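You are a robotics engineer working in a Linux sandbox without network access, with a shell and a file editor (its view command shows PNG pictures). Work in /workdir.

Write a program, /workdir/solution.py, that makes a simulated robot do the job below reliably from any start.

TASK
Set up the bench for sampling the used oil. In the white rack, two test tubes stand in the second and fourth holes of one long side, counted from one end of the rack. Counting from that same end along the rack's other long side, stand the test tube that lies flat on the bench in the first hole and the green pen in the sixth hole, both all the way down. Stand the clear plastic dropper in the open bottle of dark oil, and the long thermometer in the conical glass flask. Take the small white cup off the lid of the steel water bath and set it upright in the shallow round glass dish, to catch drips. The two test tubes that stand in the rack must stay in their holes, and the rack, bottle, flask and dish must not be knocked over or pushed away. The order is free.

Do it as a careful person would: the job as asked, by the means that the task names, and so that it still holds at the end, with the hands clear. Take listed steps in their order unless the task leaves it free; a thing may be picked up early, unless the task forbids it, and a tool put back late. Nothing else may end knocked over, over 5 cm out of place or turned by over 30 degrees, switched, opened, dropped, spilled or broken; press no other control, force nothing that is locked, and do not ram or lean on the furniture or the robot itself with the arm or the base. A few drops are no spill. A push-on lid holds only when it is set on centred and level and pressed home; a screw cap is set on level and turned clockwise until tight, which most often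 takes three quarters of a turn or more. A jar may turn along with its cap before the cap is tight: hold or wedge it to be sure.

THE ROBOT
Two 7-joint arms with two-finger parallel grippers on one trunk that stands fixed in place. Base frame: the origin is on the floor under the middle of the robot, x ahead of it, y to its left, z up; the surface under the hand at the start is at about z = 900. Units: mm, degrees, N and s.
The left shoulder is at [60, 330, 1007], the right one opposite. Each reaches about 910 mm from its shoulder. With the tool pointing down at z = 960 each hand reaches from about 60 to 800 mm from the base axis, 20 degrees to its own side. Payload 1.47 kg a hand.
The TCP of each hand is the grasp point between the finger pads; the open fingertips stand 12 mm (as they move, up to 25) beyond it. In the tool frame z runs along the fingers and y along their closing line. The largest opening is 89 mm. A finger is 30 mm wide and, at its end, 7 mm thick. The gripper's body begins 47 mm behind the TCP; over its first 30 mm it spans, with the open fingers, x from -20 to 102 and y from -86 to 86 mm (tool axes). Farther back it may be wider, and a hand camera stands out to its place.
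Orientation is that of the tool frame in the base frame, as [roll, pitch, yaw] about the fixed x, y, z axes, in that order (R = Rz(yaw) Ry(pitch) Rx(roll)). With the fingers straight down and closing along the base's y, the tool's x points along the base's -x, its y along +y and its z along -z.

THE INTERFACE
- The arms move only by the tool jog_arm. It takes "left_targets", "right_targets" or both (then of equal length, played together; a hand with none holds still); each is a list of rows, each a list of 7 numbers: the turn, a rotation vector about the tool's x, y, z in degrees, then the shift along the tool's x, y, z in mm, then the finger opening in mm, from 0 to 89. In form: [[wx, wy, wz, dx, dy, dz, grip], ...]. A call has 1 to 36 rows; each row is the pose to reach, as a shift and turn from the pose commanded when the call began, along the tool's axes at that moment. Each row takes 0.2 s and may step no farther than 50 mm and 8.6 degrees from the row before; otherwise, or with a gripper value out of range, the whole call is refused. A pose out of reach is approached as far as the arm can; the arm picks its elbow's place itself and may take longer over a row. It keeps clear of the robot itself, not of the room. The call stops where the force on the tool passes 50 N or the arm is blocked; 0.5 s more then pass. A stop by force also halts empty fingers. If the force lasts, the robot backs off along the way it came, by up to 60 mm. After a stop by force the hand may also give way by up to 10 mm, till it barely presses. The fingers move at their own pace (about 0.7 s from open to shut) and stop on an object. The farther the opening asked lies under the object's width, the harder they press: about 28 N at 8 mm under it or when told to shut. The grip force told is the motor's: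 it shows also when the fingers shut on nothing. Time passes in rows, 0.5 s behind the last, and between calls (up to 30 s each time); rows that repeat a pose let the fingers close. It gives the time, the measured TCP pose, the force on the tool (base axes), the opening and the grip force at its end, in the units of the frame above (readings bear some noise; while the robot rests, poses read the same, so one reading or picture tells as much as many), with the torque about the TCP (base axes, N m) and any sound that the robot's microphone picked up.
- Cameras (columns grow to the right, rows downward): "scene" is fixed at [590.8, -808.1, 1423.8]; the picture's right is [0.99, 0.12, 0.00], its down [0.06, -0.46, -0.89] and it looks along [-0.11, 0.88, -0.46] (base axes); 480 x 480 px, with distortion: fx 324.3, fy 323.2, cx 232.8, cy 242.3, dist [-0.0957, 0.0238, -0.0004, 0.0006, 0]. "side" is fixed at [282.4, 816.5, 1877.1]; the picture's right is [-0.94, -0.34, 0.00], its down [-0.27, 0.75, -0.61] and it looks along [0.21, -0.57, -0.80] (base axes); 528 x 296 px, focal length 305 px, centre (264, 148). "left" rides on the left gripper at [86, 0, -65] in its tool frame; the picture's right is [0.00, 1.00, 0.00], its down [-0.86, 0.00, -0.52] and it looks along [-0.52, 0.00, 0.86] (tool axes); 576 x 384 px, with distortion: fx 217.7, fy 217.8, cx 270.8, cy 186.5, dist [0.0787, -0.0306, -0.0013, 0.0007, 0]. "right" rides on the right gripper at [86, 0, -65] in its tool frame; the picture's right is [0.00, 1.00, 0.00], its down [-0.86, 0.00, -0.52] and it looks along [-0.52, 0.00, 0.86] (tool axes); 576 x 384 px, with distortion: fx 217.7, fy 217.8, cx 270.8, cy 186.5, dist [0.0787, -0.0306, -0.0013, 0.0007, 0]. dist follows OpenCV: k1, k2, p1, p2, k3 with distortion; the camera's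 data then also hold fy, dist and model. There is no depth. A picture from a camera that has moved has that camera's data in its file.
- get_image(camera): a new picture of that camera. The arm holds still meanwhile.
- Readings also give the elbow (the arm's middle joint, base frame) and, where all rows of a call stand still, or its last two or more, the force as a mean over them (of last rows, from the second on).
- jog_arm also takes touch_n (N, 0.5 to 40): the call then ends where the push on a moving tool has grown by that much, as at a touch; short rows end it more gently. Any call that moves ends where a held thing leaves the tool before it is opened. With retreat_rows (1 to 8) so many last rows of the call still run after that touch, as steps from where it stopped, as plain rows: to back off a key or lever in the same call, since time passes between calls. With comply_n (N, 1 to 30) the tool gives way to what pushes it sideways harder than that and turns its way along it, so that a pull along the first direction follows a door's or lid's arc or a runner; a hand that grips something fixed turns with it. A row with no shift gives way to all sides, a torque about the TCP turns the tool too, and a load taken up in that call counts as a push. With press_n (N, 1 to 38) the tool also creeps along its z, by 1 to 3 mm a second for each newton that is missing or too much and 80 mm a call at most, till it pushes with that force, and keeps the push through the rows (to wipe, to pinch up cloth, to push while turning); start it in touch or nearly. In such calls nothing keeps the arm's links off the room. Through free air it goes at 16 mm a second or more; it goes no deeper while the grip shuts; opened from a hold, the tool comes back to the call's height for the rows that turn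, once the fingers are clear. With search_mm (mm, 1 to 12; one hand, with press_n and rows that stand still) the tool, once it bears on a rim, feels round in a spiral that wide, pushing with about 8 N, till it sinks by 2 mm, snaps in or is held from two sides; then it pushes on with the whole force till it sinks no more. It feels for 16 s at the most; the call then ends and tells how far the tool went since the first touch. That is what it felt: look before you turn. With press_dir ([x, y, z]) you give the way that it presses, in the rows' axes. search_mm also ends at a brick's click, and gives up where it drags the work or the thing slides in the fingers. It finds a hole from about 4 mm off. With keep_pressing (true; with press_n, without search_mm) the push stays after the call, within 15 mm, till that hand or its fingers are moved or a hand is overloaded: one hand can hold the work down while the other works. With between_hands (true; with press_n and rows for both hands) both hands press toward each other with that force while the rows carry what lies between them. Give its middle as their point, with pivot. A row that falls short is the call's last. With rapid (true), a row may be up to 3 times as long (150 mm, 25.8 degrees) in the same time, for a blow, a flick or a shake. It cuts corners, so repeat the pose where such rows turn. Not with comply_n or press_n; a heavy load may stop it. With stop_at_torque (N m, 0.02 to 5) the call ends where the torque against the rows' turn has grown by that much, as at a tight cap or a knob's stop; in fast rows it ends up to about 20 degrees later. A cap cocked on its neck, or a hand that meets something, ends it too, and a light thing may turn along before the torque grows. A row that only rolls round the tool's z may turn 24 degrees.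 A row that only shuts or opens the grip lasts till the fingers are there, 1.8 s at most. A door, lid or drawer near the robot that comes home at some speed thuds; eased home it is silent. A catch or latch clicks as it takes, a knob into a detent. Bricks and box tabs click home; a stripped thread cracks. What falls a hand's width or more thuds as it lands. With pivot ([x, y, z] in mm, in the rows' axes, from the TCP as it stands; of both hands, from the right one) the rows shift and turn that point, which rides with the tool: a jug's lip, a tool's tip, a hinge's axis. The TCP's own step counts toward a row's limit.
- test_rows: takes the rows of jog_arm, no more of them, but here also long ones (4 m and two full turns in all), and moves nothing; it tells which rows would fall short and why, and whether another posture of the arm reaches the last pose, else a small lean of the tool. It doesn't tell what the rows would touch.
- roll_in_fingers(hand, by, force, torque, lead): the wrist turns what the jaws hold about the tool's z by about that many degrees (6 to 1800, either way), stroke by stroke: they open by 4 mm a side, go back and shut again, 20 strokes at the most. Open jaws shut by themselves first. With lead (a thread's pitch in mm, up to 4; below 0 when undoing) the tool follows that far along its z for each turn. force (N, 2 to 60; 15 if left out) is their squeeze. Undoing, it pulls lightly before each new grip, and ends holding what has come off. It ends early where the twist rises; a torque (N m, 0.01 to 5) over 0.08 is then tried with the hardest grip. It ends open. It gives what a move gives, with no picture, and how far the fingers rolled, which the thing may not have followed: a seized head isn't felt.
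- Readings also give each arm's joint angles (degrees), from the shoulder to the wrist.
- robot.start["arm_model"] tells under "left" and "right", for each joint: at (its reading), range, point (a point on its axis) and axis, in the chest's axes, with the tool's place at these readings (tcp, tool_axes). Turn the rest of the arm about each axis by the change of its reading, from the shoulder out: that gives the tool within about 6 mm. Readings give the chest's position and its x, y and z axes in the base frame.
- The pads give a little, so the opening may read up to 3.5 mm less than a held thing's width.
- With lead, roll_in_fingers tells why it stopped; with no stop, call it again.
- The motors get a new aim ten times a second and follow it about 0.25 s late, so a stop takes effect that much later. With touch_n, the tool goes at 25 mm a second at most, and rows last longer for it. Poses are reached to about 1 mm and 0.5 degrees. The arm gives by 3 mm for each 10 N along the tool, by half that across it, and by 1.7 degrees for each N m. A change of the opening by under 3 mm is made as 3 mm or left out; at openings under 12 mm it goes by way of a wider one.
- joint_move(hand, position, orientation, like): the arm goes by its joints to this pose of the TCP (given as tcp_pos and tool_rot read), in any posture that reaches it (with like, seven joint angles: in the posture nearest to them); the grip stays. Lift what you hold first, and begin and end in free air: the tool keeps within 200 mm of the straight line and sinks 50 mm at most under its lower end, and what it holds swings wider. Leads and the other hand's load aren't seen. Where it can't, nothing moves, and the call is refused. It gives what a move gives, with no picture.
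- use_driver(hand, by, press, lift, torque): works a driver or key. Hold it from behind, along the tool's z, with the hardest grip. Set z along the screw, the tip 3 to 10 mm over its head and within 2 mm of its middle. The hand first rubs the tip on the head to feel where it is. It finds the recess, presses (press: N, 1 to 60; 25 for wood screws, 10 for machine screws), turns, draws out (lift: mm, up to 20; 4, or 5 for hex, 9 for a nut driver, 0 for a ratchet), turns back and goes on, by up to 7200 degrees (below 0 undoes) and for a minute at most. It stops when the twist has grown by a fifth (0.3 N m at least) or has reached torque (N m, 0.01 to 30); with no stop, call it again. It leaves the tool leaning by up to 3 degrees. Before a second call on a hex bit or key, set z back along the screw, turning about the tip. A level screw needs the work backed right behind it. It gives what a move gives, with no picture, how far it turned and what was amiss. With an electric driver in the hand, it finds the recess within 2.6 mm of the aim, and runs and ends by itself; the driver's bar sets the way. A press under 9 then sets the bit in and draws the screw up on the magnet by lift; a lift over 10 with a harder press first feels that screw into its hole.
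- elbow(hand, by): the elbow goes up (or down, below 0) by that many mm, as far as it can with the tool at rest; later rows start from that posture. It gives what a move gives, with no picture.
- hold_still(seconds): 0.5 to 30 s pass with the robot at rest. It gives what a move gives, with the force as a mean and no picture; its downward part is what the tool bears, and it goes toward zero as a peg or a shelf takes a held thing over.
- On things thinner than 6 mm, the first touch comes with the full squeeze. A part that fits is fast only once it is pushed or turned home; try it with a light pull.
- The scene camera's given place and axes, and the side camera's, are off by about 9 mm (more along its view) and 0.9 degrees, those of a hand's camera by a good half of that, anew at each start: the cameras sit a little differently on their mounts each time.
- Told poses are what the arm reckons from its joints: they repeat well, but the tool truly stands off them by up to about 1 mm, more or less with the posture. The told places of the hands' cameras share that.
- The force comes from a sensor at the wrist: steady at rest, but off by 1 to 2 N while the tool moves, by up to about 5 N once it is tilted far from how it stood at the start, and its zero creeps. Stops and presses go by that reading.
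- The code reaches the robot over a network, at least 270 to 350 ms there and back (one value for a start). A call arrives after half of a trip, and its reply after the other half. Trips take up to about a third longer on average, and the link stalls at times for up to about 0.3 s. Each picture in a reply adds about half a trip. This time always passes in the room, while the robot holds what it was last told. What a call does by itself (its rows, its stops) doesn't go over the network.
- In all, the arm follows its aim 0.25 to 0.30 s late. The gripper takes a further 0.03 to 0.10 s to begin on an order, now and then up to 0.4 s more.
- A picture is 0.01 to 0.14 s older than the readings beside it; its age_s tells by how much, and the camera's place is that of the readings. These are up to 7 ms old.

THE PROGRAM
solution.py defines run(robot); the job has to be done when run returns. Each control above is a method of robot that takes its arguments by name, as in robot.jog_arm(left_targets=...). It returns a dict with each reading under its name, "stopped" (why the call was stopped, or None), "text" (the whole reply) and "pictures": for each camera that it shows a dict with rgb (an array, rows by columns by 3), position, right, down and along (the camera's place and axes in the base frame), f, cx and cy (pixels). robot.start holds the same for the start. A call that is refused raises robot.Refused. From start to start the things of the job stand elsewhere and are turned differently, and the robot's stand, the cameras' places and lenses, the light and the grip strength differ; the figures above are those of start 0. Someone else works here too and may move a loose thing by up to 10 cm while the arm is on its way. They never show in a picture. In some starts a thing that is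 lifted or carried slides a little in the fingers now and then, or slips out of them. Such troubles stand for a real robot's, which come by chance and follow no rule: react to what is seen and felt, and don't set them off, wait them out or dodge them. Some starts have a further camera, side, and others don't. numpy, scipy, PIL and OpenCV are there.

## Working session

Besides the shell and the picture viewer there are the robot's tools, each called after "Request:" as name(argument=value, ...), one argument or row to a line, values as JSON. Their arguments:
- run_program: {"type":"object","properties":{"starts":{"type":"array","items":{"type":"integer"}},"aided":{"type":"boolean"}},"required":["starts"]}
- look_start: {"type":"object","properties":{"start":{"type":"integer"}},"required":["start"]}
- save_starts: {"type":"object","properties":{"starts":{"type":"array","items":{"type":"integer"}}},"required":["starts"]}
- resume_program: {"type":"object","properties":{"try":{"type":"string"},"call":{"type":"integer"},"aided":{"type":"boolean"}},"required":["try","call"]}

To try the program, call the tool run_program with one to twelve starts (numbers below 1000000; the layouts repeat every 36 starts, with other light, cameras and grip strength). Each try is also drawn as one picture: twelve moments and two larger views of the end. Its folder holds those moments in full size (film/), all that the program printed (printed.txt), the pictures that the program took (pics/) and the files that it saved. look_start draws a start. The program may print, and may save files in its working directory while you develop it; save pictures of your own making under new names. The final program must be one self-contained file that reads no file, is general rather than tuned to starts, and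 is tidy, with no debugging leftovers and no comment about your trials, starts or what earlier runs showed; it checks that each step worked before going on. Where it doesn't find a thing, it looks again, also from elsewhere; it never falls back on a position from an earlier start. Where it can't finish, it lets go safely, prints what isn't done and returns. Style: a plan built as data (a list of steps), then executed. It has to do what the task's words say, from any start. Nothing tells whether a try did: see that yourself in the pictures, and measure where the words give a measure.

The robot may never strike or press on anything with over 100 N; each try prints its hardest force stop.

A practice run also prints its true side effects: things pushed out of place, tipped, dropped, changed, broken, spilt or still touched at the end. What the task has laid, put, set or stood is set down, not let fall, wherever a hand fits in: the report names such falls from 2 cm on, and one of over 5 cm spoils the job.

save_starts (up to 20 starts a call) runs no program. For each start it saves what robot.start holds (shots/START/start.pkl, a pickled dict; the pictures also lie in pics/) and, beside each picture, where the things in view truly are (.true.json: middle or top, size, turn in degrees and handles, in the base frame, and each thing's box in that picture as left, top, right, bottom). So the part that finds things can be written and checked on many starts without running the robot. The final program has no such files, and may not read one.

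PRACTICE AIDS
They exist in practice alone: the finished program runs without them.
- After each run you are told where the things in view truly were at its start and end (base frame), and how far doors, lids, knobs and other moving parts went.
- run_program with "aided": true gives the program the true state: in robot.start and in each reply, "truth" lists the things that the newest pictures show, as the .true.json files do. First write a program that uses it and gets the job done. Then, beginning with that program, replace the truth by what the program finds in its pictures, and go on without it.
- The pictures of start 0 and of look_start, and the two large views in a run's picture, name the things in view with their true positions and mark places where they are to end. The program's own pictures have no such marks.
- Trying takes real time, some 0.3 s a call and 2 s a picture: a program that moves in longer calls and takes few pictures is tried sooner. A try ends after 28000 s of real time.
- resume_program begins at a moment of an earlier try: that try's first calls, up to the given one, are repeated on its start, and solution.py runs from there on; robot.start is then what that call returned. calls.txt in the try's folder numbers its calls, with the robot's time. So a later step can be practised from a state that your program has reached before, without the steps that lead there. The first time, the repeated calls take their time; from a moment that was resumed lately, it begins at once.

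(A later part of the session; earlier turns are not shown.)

```bash
cd /workdir; cat parts/p3_view* parts/p4_calib*
```

```text
# ---------------------------------------------------------------- pictures

BENCH_Z = 900.0


class Mount:
    """Where a hand camera sits in the tool frame; it starts as told and is refined on the fingers and the rack."""

    def __init__(self, told):
        self.told, self.change = told, np.zeros(6)
        self.fingers, self.sightings = None, []

    def matrix(self, change=None):
        change = self.change if change is None else change
        return self.told @ pose(Rotation.from_rotvec(change[3:], degrees=True).as_matrix(), change[:3])


def picture_pose(picture):
    axes = np.stack([picture['right'], picture['down'], picture['along']], 1)
    return pose(Rotation.from_matrix(axes).as_matrix(), picture['position'])


class View:
    """A picture with its camera; that of a hand is placed by the tool's pose and the mount."""

    def __init__(self, picture, hand=None, tool=None, mount=None, opening=89.0, load=None):
        self.rgb = np.asarray(picture['rgb'])
        self.hand, self.tool, self.mount, self.opening, self.load = hand, tool, mount, opening, load
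        self.told = picture_pose(picture)
        self.focal = np.array([picture['f'], picture.get('fy', picture['f'])])
        self.centre = np.array([picture['cx'], picture['cy']])
        self.dist = np.array(picture.get('dist', np.zeros(5)), float)
        self.layers = {}

    @property
    def camera(self):
        return self.told if self.hand is None else self.tool @ self.mount.matrix()

    @property
    def eye(self):
        return self.camera[:3, 3]

    def project(self, points, camera=None):
        """Pixels of points (..., 3); far outside the picture for what lies behind or beside the camera."""
        camera = self.camera if camera is None else camera
        p = (points - camera[:3, 3]) @ camera[:3, :3]
        depth = np.maximum(p[..., 2], 1e-3)
        x, y = p[..., 0] / depth, p[..., 1] / depth
        r2 = np.minimum(x * x + y * y, 2.8)
        k1, k2, p1, p2, k3 = self.dist
        scale = 1 + r2 * (k1 + r2 * (k2 + r2 * k3))
        u = x * scale + 2 * p1 * x * y + p2 * (r2 + 2 * x * x)
        v = y * scale + 2 * p2 * x * y + p1 * (r2 + 2 * y * y)
        pixels = np.stack([u, v], -1) * self.focal + self.centre
        pixels[(r2 >= 2.8) | (p[..., 2] < 1)] = -1000.0
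        return pixels

    def rays(self, pixels):
        """Directions in the camera's frame, with a depth of one."""
        lens = np.array([[self.focal[0], 0, self.centre[0]], [0, self.focal[1], self.centre[1]], [0, 0, 1]])
        flat = cv2.undistortPoints(np.asarray(pixels, float).reshape(-1, 1, 2), lens, self.dist)[:, 0]
        return np.c_[flat, np.ones(len(flat))]

    def layer(self, name):
        if name not in self.layers:
            self.layers[name] = getattr(self, 'make_' + name)()
        return self.layers[name]

    def make_colour(self):
        return np.log(self.rgb.astype(np.float32) + 12)

    def make_light(self):
        return np.log(self.layer('grey') + 12)

    def make_slope(self):
        return np.dstack(slopes(blur(self.layer('light'), 1.2))[::-1])

    def make_green(self):
        return self.layer('colour') @ np.float32([-0.5, 1, -0.5])

    def make_warm(self):
        return self.layer('colour') @ np.float32([1, 0, -1])

    def make_grey(self):
        return self.rgb.astype(np.float32) @ np.float32([0.3, 0.5, 0.2])

    def make_clear(self):
        """One where the picture shows the room, zero on the hand's own gripper and at the border."""
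        clear = np.zeros(self.rgb.shape[:2], np.uint8)
        clear[2:-2, 2:-2] = 1
        if self.hand is not None:
            half, tip = self.opening / 2, fingertip(self.opening)
            boxes = [((-25, -55, -150), (25, 55, -45))]
            for side in (-1, 1):
                boxes += [((-16, side * (half - 1), tip + 1), (16, side * (half + 8), tip - 60)),
                          ((-16, side * half, tip - 12), (16, side * (half + 16), tip - 60)),
                          ((-18, side * (half + 2), tip - 42), (18, side * (half + 30), -60)),
                          ((-10, side * (half + 10), -32), (10, side * (63 + 0.55 * half), -60))]
            if self.load is not None:
                boxes += [(bead[:3] - bead[3], bead[:3] + bead[3]) for bead in self.load]
            slack = 1.0
            for a, b in boxes:
                low, high = np.minimum(a, b) - slack, np.maximum(a, b) + slack
                solid = np.stack(np.meshgrid(*np.linspace(low, high, 7).T), -1).reshape(-1, 3)
                pixels = self.project(solid, self.mount.matrix())
                pixels = pixels[pixels[:, 0] > -900]
                if len(pixels) > 2:
                    cv2.fillConvexPoly(clear, cv2.convexHull(pixels.astype(np.int32)), 0)
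        return clear.astype(np.float32)

    def read(self, name, pixels):
        """A layer's values at pixels (..., 2)."""
        shape = pixels.shape[:-1]
        flat = pixels.reshape(-1, 2).astype(np.float32)
        padded = np.zeros((-(-len(flat) // 1024) * 1024, 2), np.float32)
        padded[:len(flat)] = flat
        border = cv2.BORDER_CONSTANT if name == 'clear' else cv2.BORDER_REPLICATE
        values = cv2.remap(self.layer(name), padded.reshape(-1, 1024, 2), None, cv2.INTER_LINEAR, borderMode=border)
        return values.reshape(-1, *values.shape[2:])[:len(flat)].reshape(shape + values.shape[2:])

    def sees(self, points):
        return self.read('clear', self.project(np.asarray(points, float))) > 0.99

    def grain(self, points):
        """How many mm a pixel spans at these points."""
        return np.linalg.norm(points - self.eye, axis=-1) / self.focal[0]

    def worth(self, points, coarsest):
        """From one where level details show sharply, to zero where a pixel spans the coarsest mm."""
        steep = (self.eye[2] - points[..., 2]) / np.linalg.norm(points - self.eye, axis=-1)
        span = self.grain(points) / np.sqrt(np.maximum(steep, 0.01))
        return np.float32(np.clip((1 - span / coarsest) / 0.55, 0, 1))

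    def screened(self, points, screens):
        """Which of the points are hidden by one of these solids."""
        rise = np.maximum(self.eye[2] - points[..., 2:], 1.0)
        hidden = np.zeros(points.shape[:-1], bool)
        for height in (3, 25, 50, 75, 105, 135, 170, 220, 280) if screens else ():
            on_ray = points + (self.eye - points) * np.minimum(height / rise, 0.9)
            for solid in screens:
                hidden |= solid.distance(on_ray) < 3
        return hidden


class Patch:
    """A level grid of points, onto which pictures are laid."""

    def __init__(self, centre, size, step, yaw=0.0):
        self.step, self.yaw = step, yaw
        self.axes = np.array([heading(yaw), heading(yaw + 90.0)])
        self.shape = tuple(int(n) for n in np.ceil(np.broadcast_to(size, 2) / step))
        self.origin = np.array(centre, float) - (np.array(self.shape) - 1) / 2 * step @ self.axes
        self.points = self.at(np.stack(np.indices(self.shape), -1))

    def at(self, index):
        return self.origin + np.asarray(index, float) * self.step @ self.axes

    def lay(self, view, name, screens=()):
        """The layer as it falls on the grid, and where the view covers the grid."""
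        pixels = view.project(self.points)
        cover = view.read('clear', pixels) > 0.99
        skip = max(1, int(8 / self.step))
        hidden = view.screened(self.points[::skip, ::skip], screens)
        cover &= ~hidden.repeat(skip, 0).repeat(skip, 1)[:self.shape[0], :self.shape[1]]
        return view.read(name, pixels), cover.astype(np.float32)

    def ahead(self, image, offset):
        """For each place, the image's value at this offset from it."""
        di, dj = self.axes @ offset / self.step
        return cv2.warpAffine(image, np.array([[1, 0, -dj], [0, 1, -di]]), image.shape[::-1])

    def mean_along(self, image, span):
        """For each place, the image's mean over a line of this span with its middle there."""
        image = (self.ahead(image, span / 4) + self.ahead(image, -span / 4)) / 2
        return image if np.linalg.norm(span) < 3.5 * self.step else self.mean_along(image, span / 2)

    def highest(self, image, border):
        """Where the image is highest, leaving out a border of that many mm, and its value there."""
        n = max(int(border / self.step), 1)
        inner = image[n:-n, n:-n]
        i, j = np.add(np.unravel_index(inner.argmax(), inner.shape), n)
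        index = i - 1 + summit(image[i - 1:i + 2, j])[0], j - 1 + summit(image[i, j - 1:j + 2])[0]
        return self.at(index), float(image[i, j])


def blur(image, sigma):
    return cv2.GaussianBlur(image, (0, 0), sigma)


def correlate(image, kernel):
    return cv2.filter2D(image, -1, np.float32(kernel), borderType=cv2.BORDER_CONSTANT)


def slopes(image):
    return cv2.Sobel(image, -1, 0, 1, scale=0.125), cv2.Sobel(image, -1, 1, 0, scale=0.125)


def peaks(score, count, spacing):
    """Indices of the highest local maxima."""
    score, found = score.copy(), []
    for _ in range(count):
        i, j = np.unravel_index(np.argmax(score), score.shape)
        found.append((int(i), int(j)))
        cv2.circle(score, (int(j), int(i)), int(spacing), -1e9, -1)
    return found


def summit(values):
    """Place of the maximum along the last axis, between samples, and its height."""
    i = np.clip(values.argmax(-1), 1, values.shape[-1] - 2)[..., None]
    a, b, c = (np.take_along_axis(values, i + k, -1)[..., 0] for k in (-1, 0, 1))
    return i[..., 0] + np.clip(0.5 * (a - c) / np.minimum(a - 2 * b + c, -1e-9), -1, 1), b


def onto_level(rays, camera, z):
    """Where rays of a camera meet the level z."""
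    d = rays @ camera[:3, :3].T
    return camera[:3, 3] + d * ((z - camera[2, 3]) / d[:, 2])[:, None]


class Trace:
    """Edges (bright toward the outward side) or dark lines, looked for across a curve as a view shows it."""

    def __init__(self, view, points, tangents, outward, reach, kind, camera=None, layer='grey', sigma=0.8):
        self.view = view
        start = view.project(points, camera)
        along = unit(view.project(points + 0.2 * tangents, camera) - start)
        self.normal = along[:, ::-1] * [1, -1]
        self.normal *= np.sign(((view.project(points + 0.2 * outward, camera) - start) * self.normal).sum(1))[:, None]
        steps = np.arange(-reach - 3.0, reach + 3.01, 0.5)
        line = start[:, None] + steps[:, None] * self.normal[:, None]
        profile = np.mean([view.read(layer, line + k * along[:, None]) for k in (-1, 0, 1)], 0)
        response = ndimage.gaussian_filter1d(profile, 2 * sigma, axis=1, order=1 if kind == 'edge' else 2)
        where, self.strength = summit(response[:, 6:-6] * (1 - 0.4 * (steps[6:-6] / reach) ** 2))
        self.pixels = start + (0.5 * where - reach)[:, None] * self.normal
        self.seen = view.read('clear', self.pixels) > 0.99

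    def misses(self, points, camera=None):
        """By how many pixels the curve lies outward of what was found."""
        return ((self.view.project(points, camera) - self.pixels) * self.normal).sum(1)


def circle(count):
    """Outward and tangent directions round a level circle."""
    angles = np.arange(count) * 360.0 / count
    return heading(angles), heading(angles + 90)
# ---------------------------------------------------------------- the rack, and the hand cameras' true places

RACK_TOP = 975.0
RACK_SIZE = (192.0, 68.0)
HOLE_LEVEL = 973.5  # the middle of the top plate
HOLE_RADIUS = 9.5
HOLES = np.array([[30.0 * (k - 2.5), side * 16.0, 0.0] for side in (-1, 1) for k in range(6)])


def finger_outline():
    """Points on the outline of the open fingers, with tangents and outward directions (tool frame)."""
    inner, outer, tip = 44.35, 51.0, 12.2
    edges = (((14.3, inner + 1.5, tip), (14.3, outer - 1.5, tip), (0, 0, 1), 4),
             ((12, inner, tip), (-12, inner, tip), (0, -1, 0.5), 12),
             ((-15, inner, tip - 5), (-15, inner, tip - 36), (0, -1, 0), 14),
             ((15, outer, tip - 3), (15, outer, tip - 20), (0, 1, 0), 10))
    rows = [(p * flip, unit(np.subtract(b, a)) * flip, np.array(out) * flip)
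            for flip in (np.array([1, 1, 1]), np.array([1, -1, 1])) for a, b, out, n in edges
            for p in np.linspace(a, b, n)]
    return [np.array(column) for column in zip(*rows)]


def fit_mount_to_fingers(view):
    """Finds the camera's shift on its mount from how the open fingers show in a picture."""
    points, tangents, outward = finger_outline()
    mount, best = view.mount, np.zeros(3)
    for span, step, pixels in (((14, 14, 28), 2.0, 3.0), ((3, 3, 5), 0.7, 1.5)):
        shifts = np.stack(np.meshgrid(*[np.arange(-s, s + 0.1, step) for s in span]), -1).reshape(-1, 3) + best
        camera = mount.matrix(np.zeros(6))
        normal = Trace(view, points, tangents, outward, 2, 'edge', camera).normal
        at = view.project(points - (shifts @ camera[:3, :3].T)[:, None], camera)
        bright, dark = view.read('light', at + pixels * normal), view.read('light', at - pixels * normal)
        best = shifts[np.clip(bright - dark, -0.3, 0.7).mean(1).argmax()]
    mount.change = np.r_[best, 0, 0, 0]
    mount.fingers = Trace(view, points, tangents, outward, 3, 'edge', mount.matrix())
    refit_mounts([mount])


def refit_mounts(mounts):
    """Fits the mounts to the fingers' outlines and to all sightings of the rack's holes.

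    Gives the rack's frame for each run of sightings."""
    outline = finger_outline()[0]
    runs = {}
    for mount in mounts:
        for run, frame, _, _, _ in mount.sightings:
            runs.setdefault(run, frame)

    def frames(x):
        moves = x[7 * len(mounts):].reshape(-1, 3)
        return {run: frame @ pose(turn(UP, m[2]), [m[0], m[1], 0]) for (run, frame), m in zip(runs.items(), moves)}

    def hole_misses(x):
        racks = frames(x)
        return [((view.project(apply(racks[run], HOLES), view.tool @ mount.matrix(x[7 * k:7 * k + 6])) - pixels)
                 * good[:, None]).ravel()
                for k, mount in enumerate(mounts) for run, _, view, pixels, good in mount.sightings]

    def misses(x):
        out = hole_misses(x)
        for k, mount in enumerate(mounts):
            change, spread = x[7 * k:7 * k + 6], x[7 * k + 6]
            weight = 0.4 * np.clip(mount.fingers.strength / 8, 0, 1)
            out += [(mount.fingers.misses(outline, mount.matrix(change)) + spread) * weight,
                    change / [30, 30, 30, 1, 1, 1] * (0.5 if mount.sightings else 3.0), [spread * 0.3]]
        return np.concatenate(out)

    start = np.concatenate([np.r_[mount.change, 0] for mount in mounts] + [np.zeros(3 * len(runs))])
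    x = least_squares(misses, start, loss='soft_l1', f_scale=0.4, diff_step=None, x_scale='jac').x
    for k, mount in enumerate(mounts):
        mount.change = x[7 * k:7 * k + 6]
    return frames(x)


def hole_map(patch, view):
    """How much each place of the patch looks like a hole in a bright plate, and how much the view counts there."""
    light, cover = patch.lay(view, 'light')
    di, dj = slopes(blur(light, 0.8 / patch.step))
    size = np.hypot(di, dj) + 0.012 * patch.step
    n = int(HOLE_RADIUS / patch.step) + 3
    i, j = np.indices((2 * n + 1, 2 * n + 1)) - n
    r = np.maximum(np.hypot(i, j), 1e-6)
    ring = np.exp(-0.5 * ((r * patch.step - HOLE_RADIUS + 0.5) / 1.3) ** 2)
    ring /= ring.sum()
    score = correlate(di / size * cover, ring * i / r) + correlate(dj / size * cover, ring * j / r)
    worth = view.worth(patch.points, 2.8)
    return score * worth, correlate(cover, ring) * worth


def search_rack(views, centre, size, yaws):
    """The best place and turn of the twelve holes about the centre: the rack's frame and its score."""
    patch = Patch(np.r_[centre[:2], HOLE_LEVEL], size + 240, 1.5 if size < 400 else 2.5)
    maps = [hole_map(patch, view) for view in views]
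    holes = sum(m[0] for m in maps) / (sum(m[1] for m in maps) + 0.15)
    beyond = np.array([[end * 105.0, side * 16.0, 0] for end in (-1, 1) for side in (-1, 1)])
    best = (-1.0, None)
    for yaw in yaws:
        total = sum(weight * patch.ahead(holes, turn(UP, yaw) @ point)
                    for points, weight in ((HOLES, 1.0), (beyond, -0.5)) for point in points)
        place, score = patch.highest(total / 12, 120)
        best = max(best, (score, pose(turn(UP, yaw), place)), key=lambda b: b[0])
    return best[1], best[0]


def sight_holes(view, frame):
    """Pixels of the holes' middles in a view, given the rack's frame to a few mm, and which are sure."""
    outward, tangents = circle(28)
    middles = apply(frame, HOLES)
    good = np.zeros(12, bool)
    for k, middle in enumerate(middles):
        for reach in (4.0, 2.0):
            pixels = max(1.5, reach / view.grain(middle))
            trace = Trace(view, middle + HOLE_RADIUS * outward, tangents, outward, pixels, 'edge', layer='light')
            found = onto_level(view.rays(trace.pixels), view.camera, HOLE_LEVEL) - middle
            off = np.linalg.norm(found, axis=1) - HOLE_RADIUS
            weight = np.clip(trace.strength / 0.008, 0, 1) * trace.seen
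            design, fit = np.c_[outward[:, :2], np.ones(28)], np.zeros(3)
            for _ in range(6):
                w = weight / (1 + ((off - design @ fit) / 0.7) ** 2)
                fit = np.linalg.solve(design.T @ (w[:, None] * design) + np.diag([0.05, 0.05, 1]), design.T @ (w * off))
            middle += [fit[0], fit[1], 0]
        good[k] = w.sum() > 14 and trace.seen.mean() > 0.9
    return view.project(middles), good
```

```bash
cd /workdir; cat parts/p5_things* parts/p6_ways*
```

```text
# ---------------------------------------------------------------- the furniture and the things

# The fixed furniture, in the frame of the bench (x away from its front edge, y to the left), which is found at each start.
BENCH_EDGE = 319.0
BATH = ((455, 297, 900), (920, 720, 1187))
FURNITURE_BOXES = {
    'bench': [((BENCH_EDGE - 9, -760, 780), (1300, 1600, 900))],
    'bath': [BATH],
    'centrifuge': [((575, -690, 900), (900, -395, 1082))],
    'others': [((690, 330, 1187), (890, 510, 1370)),
               ((900, -800, 1430), (1300, 1600, 1520)), ((1100, -800, 900), (1300, 1600, 1450)),
               ((310, 770, 900), (570, 945, 1005)), ((630, 775, 900), (900, 960, 1700)),
               ((310, 1080, 900), (1200, 1600, 1700))],
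}
FURNITURE_RODS = (
    ((547, 653, 1187), (547, 652, 1214), 5), ((547, 652, 1214), (547, 641, 1223), 5), ((547, 641, 1223), (547, 502, 1223), 5),
    ((547, 502, 1223), (547, 498, 1187), 6),
    ((556, 752, 1288), (600, 754, 1288), 16), ((604, 754, 1280), (608, 754, 1560), 17),
    ((604, 760, 1275), (625, 830, 1160), 22), ((603, 758, 1102), (680, 840, 1110), 12),
    ((608, 754, 1410), (600, 1200, 1480), 25),
    ((705, 453, 1307), (655, 361, 1302), 14), ((655, 361, 1302), (700, 340, 1187), 16),
    ((740, 330, 1310), (860, 190, 1050), 25), ((860, 190, 1050), (960, 100, 1050), 25),
    ((960, 100, 1050), (1060, 20, 1250), 25),
)
LID_Z = 1187.0


def furniture(bench):
    """The furniture's solids by name, for the bench's frame."""
    solids = {name: [Box(bench, *box) for box in boxes] for name, boxes in FURNITURE_BOXES.items()}
    solids['others'] += [Capsule(*apply(bench, [a, b]), radius) for a, b, radius in FURNITURE_RODS]
    return solids


@dataclass(frozen=True)
class RodKind:
    length: float
    radius: float       # where it is gripped
    height: float       # of its axis, as it lies
    grips: tuple        # places to grip, measured from the end that goes down; the best first
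    pitches: tuple      # how far the hand may lean toward the upper end as it grips
    back: float         # how far the hand draws back after letting go


RODS = {
    'test tube': RodKind(150.0, 8.0, 8.2, (122, 110), (0, 15, 30, -12, 45, 58), 45.0),
    'pen': RodKind(142.0, 6.0, 5.0, (114, 104), (0, 12, 25, -10, 45, 58), 45.0),
    'dropper': RodKind(155.0, 6.5, 6.5, (137,), (0, 12, 25, -10, 45), 55.0),
    'thermometer': RodKind(300.0, 5.5, 5.4, (195, 175, 220, 255), (0, 12, -10, 24), 100.0),
}


@dataclass(frozen=True)
class VesselKind:
    rim_z: float
    rim_radius: float
    floor_z: float
    outline: tuple      # (radius, top) of the columns that hold it


VESSELS = {
    'bottle': VesselKind(1033.0, 15.0, 903.5, ((32, 1010), (19, 1033))),
    'flask': VesselKind(1045.0, 17.0, 903.5, ((43, 940), (34, 975), (24, 1005), (19, 1045))),
    'dish': VesselKind(914.0, 43.5, 904.5, ((44, 914),)),
}
CUP_HEIGHT, CUP_RADIUS = 21.0, 15.0
TUBE_TOP = 1054.0
RACK_FLOOR = 904.0

GOAL_HOLE = {'test tube': 1, 'pen': 6}
MOUTH_STEP = {'rack': 6.0, 'bottle': 9.0, 'flask': 9.0}  # about the play that a rod has in each mouth
SEARCH_ORDER = ('pen', 'thermometer', 'dropper', 'test tube')  # the plainest first


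@dataclass
class Rod:
    """A rod's place: the end that goes down, and the direction from there to the other end."""
    foot: np.ndarray
    axis: np.ndarray

    def at(self, distance):
        return self.foot + np.multiply.outer(distance, self.axis)

    def moved(self, frame):
        return Rod(apply(frame, self.foot), frame[:3, :3] @ self.axis)

    def turned(self, grip, degrees):
        """A held rod, turned about the fingers' closing line where it is gripped."""
        axis = turn([0, 1, 0], degrees) @ self.axis
        return Rod(self.at(grip) - grip * axis, axis)


def rod_spheres(name, rod):
    return beads(rod.foot, rod.at(RODS[name].length), RODS[name].radius + 3, spacing=1.5)


@dataclass
class Rack:
    """The rack's frame at the level of its holes, and which of them hold the standing tubes."""
    frame: np.ndarray
    side: int

    def hole(self, number, with_tubes):
        return apply(self.frame, [30.0 * (number - 3.5), 16.0 * self.side * (1 if with_tubes else -1), 0])


def middle_of(name, place):
    if name in RODS:
        return place.at(RODS[name].length / 2)
    return place.frame[:3, 3] if name == 'rack' else place


class Bench:
    """What is known of the bench and of where the things on it are."""

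    def __init__(self, frame):
        self.reframe(frame)
        self.places = {}            # where each thing is
        self.stood = {}             # what has been put into what
        self.lost = {}              # about where a thing that is missing was last
        self.found_again = set()    # things that a second search found where they were thought to be
        self.unseen = [self.tall_things()]

    def reframe(self, frame):
        self.frame, self.furniture = frame, furniture(frame)

    def local(self, points):
        return apply(np.linalg.inv(self.frame), points)

    def tall_things(self):
        """The room that things not yet found may take up."""
        return Box(self.frame, (BENCH_EDGE + 90, -480, 880), (1000, 300, TUBE_TOP))

    def mouth(self, name, into):
        """The middle of the opening that a thing goes into, and the level of the floor under it."""
        if into == 'rack':
            return self.places['rack'].hole(GOAL_HOLE[name], False), RACK_FLOOR
        return np.r_[self.places[into][:2], VESSELS[into].rim_z], VESSELS[into].floor_z

    def solids(self, without=()):
        named = dict(self.furniture, unseen=self.unseen)
        for name, place in self.places.items():
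            if name in RODS:
                named[name] = [Capsule(place.foot, place.at(RODS[name].length), RODS[name].radius + 1)]
            elif name in VESSELS:
                named[name] = [Column(place, radius, top) for radius, top in VESSELS[name].outline]
            elif name == 'cup':
                named[name] = [Capsule(place - 10 * UP, place - 9 * UP, CUP_RADIUS + 2)]
            else:
                half = np.array([*RACK_SIZE, 0]) / 2
                named[name] = [Box(place.frame, -half - 74 * UP, half + 2 * UP)]
                named['standing tubes'] = [Column(place.hole(k, True), 13.0, TUBE_TOP) for k in (2, 4)]
        for name, into in self.stood.items():
            if name in RODS and into in self.places:
                mouth, floor = self.mouth(name, into)
                top = floor + RODS[name].length
                named[name] = [Column(mouth, {'rack': 14.0, 'bottle': 22.0, 'flask': 80.0}[into], top + 2)]
        return [solid for name, solids in named.items() if name not in without for solid in solids]

    def screens(self, names):
        """What a camera cannot see through: the apparatus, and those of the named things that have been found."""
        things = self.solids([n for n in (*self.furniture, *self.places, *self.stood, 'unseen', 'standing tubes') if n not in names])
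        return self.furniture['bath'] + self.furniture['centrifuge'] + things

    def screens_for(self, name):
        """What may hide a thing or be taken for it; for a rod, that includes the edge of the bench."""
        edge = [Box(self.frame, (-900, -1500, 890), (BENCH_EDGE + 1, 1500, 912))] if name in RODS else []
        return edge + self.screens([n for n in ('rack', 'bottle', 'dish', 'pen', 'thermometer', 'dropper') if n != name])
# ---------------------------------------------------------------- ways for the hand: (cost, corners, details)

TIP = fingertip(20.0)
FINGER_HALF_WIDTH = 15.0
TIP_ROOM = 0.8
HOVER = 165.0
CARRY_Z = 1082.0  # the lowest part of a carried thing stays above this, over all that stands on the bench


def clear_ways(ways, solids, opening, least, ample=25.0, load=None):
    """The ways on which the hand keeps clear of the solids, with a tight pass added to their cost."""
    spheres = hand_spheres(opening) if load is None else np.concatenate([hand_spheres(opening), load])
    kept = []
    for cost, corners, *rest in ways:
        if gap(placed(np.array(corners), spheres), solids).min() > least:
            room = gap(placed(np.array(along(corners, 12.0)), spheres), solids).min()
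            if room > least:
                kept.append((cost + 0.8 * max(ample - room, 0.0), corners, *rest))
    return kept


@dataclass(frozen=True)
class Grasp:
    """How a lying rod is taken: where, leaning how far toward its upper end and to its side, and the camera's side."""
    grip: float
    pitch: float = 0.0
    camera_at_foot: bool = False
    roll: float = 0.0

    def opening(self, name):
        return 2 * RODS[name].radius + (12.0 if self.roll else 20.0)

    def tool(self, rod, opening):
        """The pose at which the fingers, at this opening, stand astride the rod just clear of the bench."""
        flat = unit(rod.axis * [1, 1, 0])
        c, s = np.cos(np.radians(self.pitch)), np.sin(np.radians(self.pitch))
        z, x = -c * UP - s * flat, c * flat - s * UP
        rotation = turn(flat, self.roll) @ tool_axes(-x if self.camera_at_foot else x, z)
        down = turn(flat, self.roll) @ -UP
        tips = rod.at(self.grip)
        lowest = tips[2] - abs(rotation[2, 0]) * FINGER_HALF_WIDTH - abs(rotation[2, 1]) * (opening / 2 + 6)
        return pose(rotation, tips + down * (BENCH_Z + TIP_ROOM - lowest) / down[2] - TIP * rotation[:, 2])

    def held(self, name, rod):
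        """The rod in the tool frame, once gripped."""
        return rod.moved(np.linalg.inv(self.tool(rod, 2 * RODS[name].radius + 4)))


def lying(name, middle, direction):
    kind, axis = RODS[name], heading(float(direction))
    return Rod(np.r_[middle[:2], BENCH_Z + kind.height] - axis * kind.length / 2, axis)


def standing_grasps(name):
    """Grasps from which a rod can be stood up, with their costs, the cheapest first."""
    kind = RODS[name]
    grasps = [(2.0 * k + abs(pitch) / 4 + (pitch < 0) * 3, Grasp(grip, pitch, pitch > 35))
              for k, grip in enumerate(kind.grips) for pitch in kind.pitches]
    if name == 'thermometer':
        grasps += [(6.0 + k, Grasp(grip, 0, True)) for k, grip in enumerate(kind.grips[2:])]
    return sorted(grasps, key=lambda g: g[0])


def shifting_grasps(name):
    """Grasps that serve to lay a rod down elsewhere."""
    kind = RODS[name]
    parts = (0.85, 0.72, 0.5, 0.35) if name == 'dropper' else (0.5, 0.3, 0.7, 0.16, 0.84)
    pitches = (0, 15, -15) if name == 'thermometer' else (0, 20, -20, 42, -42)
    rolls = {'test tube': (0, 10, -10), 'pen': (0, 6, -6), 'dropper': (0, 7, -7), 'thermometer': (0, 6, -6)}[name]
    grasps = [(3.0 * k ** 0.5 + abs(pitch) / 4 + abs(roll), Grasp(part * kind.length, pitch, side, roll))
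              for k, part in enumerate(parts) for pitch in pitches for roll in rolls for side in (False, True)]
    return sorted(grasps, key=lambda g: g[0])


def release_opening(name):
    return 2 * RODS[name].radius + (30.0 if name == 'thermometer' else 11.0)


def grasp_ways(bench, hand, name, rod, grasp):
    """Ways down to a lying rod."""
    opening = grasp.opening(name)
    tool = grasp.tool(rod, opening)
    solids = bench.solids((name, 'bench'))
    if (gap(placed(tool[None], BODY_SPHERES), bench.furniture['bench']) < 8
            or gap(placed(tool[None], hand_spheres(opening)), solids) < 3):
        return []
    inward = unit((SHOULDER[hand] - tool[:3, 3]) * [1, 1, 0])
    low = shifted(tool, 30 * UP)
    ways = [(cost, [shifted(tool, rise * UP + pull * inward), low, tool], grasp)
            for cost, rise, pull in ((0, HOVER, 0), (2, HOVER, 45), (3, HOVER - 45, 0), (5, HOVER - 45, 60), (8, HOVER, 110))]
    load = rod_spheres(name, grasp.held(name, rod))
    ways = [way for way in ways if gap(placed(np.array(along(way[1][:2])), load), solids).min() > 0]
    return clear_ways(ways, solids, opening, 3.0, 15.0)


def free_spots(bench, name):
    """Places to lay a rod down, well on the bench and clear of all else, with their costs, the cheapest first."""
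    kind, solids = RODS[name], bench.solids((name, 'bench'))
    now, yaw = bench.places.get(name), bearing(bench.frame[:3, 0])
    spots = [lying(name, apply(bench.frame, [x, y, 0]), yaw + direction)
             for x, y, direction in product(range(360, 661, 50), range(-420, 421, 60), range(0, 360, 30))]
    lines = np.array([spot.at(np.linspace(0, kind.length, 9)) for spot in spots])
    room = gap(np.concatenate([lines, np.full(lines.shape[:2] + (1,), kind.radius)], 2), solids)
    inland = bench.local(lines)[..., 0].min(1) - BENCH_EDGE
    cost = 0.1 * np.maximum(70 - room, 0) + 0.15 * np.maximum(90 - inland, 0)
    if now is not None:
        cost += np.linalg.norm(lines[:, 4] - now.at(kind.length / 2), axis=1) / 70
    return [(cost[i], spots[i]) for i in np.argsort(cost) if room[i] > 22 and inland[i] > 35]


def upright(held, azimuth, lean=0.0):
    """The tool's rotation that stands a held rod up, the fingers toward the azimuth, and the rod's direction."""
    ahead = heading(float(azimuth))
    axis = UP * np.cos(np.radians(lean)) - ahead * np.sin(np.radians(lean))
    ahead = unit(ahead - axis * (ahead @ axis))
    fingers = unit(UP - held.axis * held.axis[2])
    return tool_axes(axis, ahead) @ tool_axes(held.axis, fingers).T, axis


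def insertion(bench, name, into, held, azimuth, lean):
    """The tool's poses above the mouth, as far down as rod and rim allow, and drawn back; and the fall left."""
    mouth, floor = bench.mouth(name, into)
    rotation, axis = upright(held, azimuth, lean)
    above, down = (pose(rotation, mouth + axis * (z - mouth[2]) / axis[2] - rotation @ held.foot)
                   for z in (CARRY_Z, floor))
    corners = apply(down, [[x, 0, TIP] for x in (-FINGER_HALF_WIDTH, FINGER_HALF_WIDTH)])
    fall = max(mouth[2] + 3.0 - corners[:, 2].min(), 0.0)
    down = shifted(down, fall * axis)
    away = unit(heading(float(azimuth)) * [1, 1, 0] + UP * min(rotation[2, 2], 0.0))
    return above, down, shifted(down, -RODS[name].back * away), fall


def insertion_ways(bench, hand, name, into, held):
    mouth = bench.mouth(name, into)[0]
    straight = bearing(mouth - SHOULDER[hand])
    ways = []
    for lean in (0.0, 10.0) if into == 'flask' else (0.0,):
        for off in (*range(-108, -40, 12), *range(-42, 43, 6), *range(48, 109, 12)):
            above, down, back, fall = insertion(bench, name, into, held, straight + off, lean)
            if fall < 12:
                corners = [above, down, back, shifted(back, 60 * UP)]
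                ways.append((abs(off) / 25 + lean / 2 + fall / 2, corners, (straight + off, lean)))
    load, solids = rod_spheres(name, held), bench.solids((name,))
    ways = [way for way in ways if gap(placed(way[1][1][None], BODY_SPHERES), solids) > 4
            and gap(placed(way[1][0][None], load), solids) > 10]
    return clear_ways(ways, bench.solids((name, into)), release_opening(name), 1.0, 20.0)


CUP_OPENING = 44.0
CUP_TILTS = (0, 15, 30, -15, 45, -30, 58)
STRETCHED_TILTS = (62, 65, 68)  # for a cup at the end of the reach: the pads take only its lip, and come in on a slant


def cup_in_hand(tilt):
    """The middle of the cup's rim, in the tool frame."""
    return np.array([-9.0, 0.0, TIP - 6.0] if tilt in STRETCHED_TILTS else [0.0, 0.0, TIP - 10.0])


def cup_grasp(rim, azimuth, tilt, height=0.0):
    """The tool's pose with the pads at the cup's rim or that high above, the fingers leaning by tilt toward the azimuth."""
    c, s, ahead = np.cos(np.radians(tilt)), np.sin(np.radians(tilt)), heading(float(azimuth))
    rotation = tool_axes(c * ahead + s * UP, s * ahead - c * UP)
    return pose(rotation, rim + height * (UP - 0.4 * ahead * (tilt in STRETCHED_TILTS)) - rotation @ cup_in_hand(tilt))


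def cup_ways(bench, rim, tilt, floor):
    """Ways down to the cup's place and back, for one tilt of the fingers; floor names what it stands on."""
    ways, stretched = [], tilt in STRETCHED_TILTS
    for azimuth in range(0, 360, 4 if stretched else 15):
        grasp, lifted = cup_grasp(rim, azimuth, tilt), cup_grasp(rim, azimuth, tilt, 48.0)
        away = shifted(lifted, max(CARRY_Z - rim[2] - 20, 20) * UP - 30 * grasp[:3, 2])
        ways.append((abs(tilt) / 8, [away, lifted, grasp], (azimuth, tilt)))
    ground = bench.solids([n for n in (*bench.places, *bench.furniture, 'standing tubes') if n not in floor])
    ground = [s for s in ground if not isinstance(s, Column)]
    ways = [w for w in ways if gap(placed(w[1][2][None], hand_spheres(CUP_OPENING)), ground) > 0]
    least = -4.0 if stretched and rim[2] > LID_Z else 3.0
    return clear_ways(ways, bench.solids(('cup', *floor)), CUP_OPENING, least, 15.0)


def view_pose(mount, target, distance, azimuth, lean, aside=0.0):
    """The tool's pose for a look at the target toward the azimuth, leaning that far from straight down.

    The target shows a little above the picture's middle, and so many degrees to the side of it."""
    sight = heading(float(azimuth)) * np.sin(np.radians(lean)) - UP * np.cos(np.radians(lean))
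    right = heading(azimuth - 90.0)
    axes = np.stack([right, np.cross(sight, right), sight], 1) @ turn([1, 0, 0], -6.0) @ turn([0, 1, 0], aside)
    return pose(axes, target - distance * sight) @ np.linalg.inv(mount.matrix())


def view_ways(bench, mount, hand, target, distance, opening=89.0, load=None, unlike=(), without=(), least_lean=0):
    """Poses for a look at the target, as steep and as near as may be, and not from where the eyes in unlike were."""
    solids = bench.solids()
    screens = bench.solids(without)
    straight = bearing(target - SHOULDER[hand])
    ways = []
    for farther, lean, off, aside in product((0, 50, 120), (0, 15, 30, 45, 58), range(-150, 181, 30),
                                             (0,) if load is None else (-22, 22)):
        tool = view_pose(mount, target, distance + farther, straight + off, lean, aside)
        eye = apply(tool, mount.matrix()[:3, 3])
        cost = farther / 9 + ((lean - least_lean) / 12) ** 2 + abs(off) / 45 + max(least_lean - lean, 0)
        cost += sum(max(0.0, 28 - 0.2 * np.linalg.norm(eye - other)) for other in unlike)
        ways.append((cost, [tool], eye))
    spheres = hand_spheres(opening) if load is None else np.concatenate([hand_spheres(opening), load])
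    room = gap(placed(np.array([way[1][0] for way in ways]), spheres), solids)
    lines = np.linspace(target, [way[2] for way in ways], 14)[2:].swapaxes(0, 1)
    hidden = gap(np.concatenate([lines, np.full(lines.shape[:2] + (1,), 8.0)], 2), screens) < 0
    return [(cost + 0.4 * max(45 - r, 0), *rest) for (cost, *rest), r, h in zip(ways, room, hidden) if r > 22 and not h]


def survey_points(bench):
    """Points all over the free bench, at the level of what lies there and at that of the rims."""
    points = apply(bench.frame, list(product(range(335, 990, 45), range(-540, 640, 45), (905, 1041))))
    room = gap(np.c_[points, np.zeros(len(points))][:, None], bench.screens(()))
    reach = np.min([np.linalg.norm(points - shoulder, axis=1) for shoulder in SHOULDER.values()], 0)
    behind = (bench.local(points)[:, :2] > [900, 300]).all(1)
    return points[(room > 25) & (reach < 950) & ~behind]


def coverage(view, points, screens):
    return view.worth(points, 3.0) * view.sees(points) * ~view.screened(points, screens)


def survey_ways(bench, view, points):
    """Poses from which a hand's camera, like that of this view, could look over the bench, with what each covers."""
    yaw, solids, screens = bearing(bench.frame[:3, 0]), bench.solids(), bench.screens(())
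    tools = np.array([view_pose(view.mount, apply(bench.frame, [x, y, BENCH_Z]), distance, yaw + azimuth, lean)
                      for x, y in product(range(380, 981, 150), range(-380, 521, 150))
                      for distance, lean in ((330, 0), (390, 0), (360, 25), (440, 25), (500, 45))
                      for azimuth in range(0, 360, 45)])
    wrists = tools[:, :3, 3] - 250 * tools[:, :3, 2]
    usable = (np.linalg.norm(wrists - SHOULDER[view.hand], axis=1) < 700) & (gap(placed(tools, hand_spheres(89.0)), solids) > 35)
    imagined = copy(view)
    ways = []
    for imagined.tool in tools[usable]:
        ways.append((imagined.tool, coverage(imagined, points, screens)))
    return ways
```

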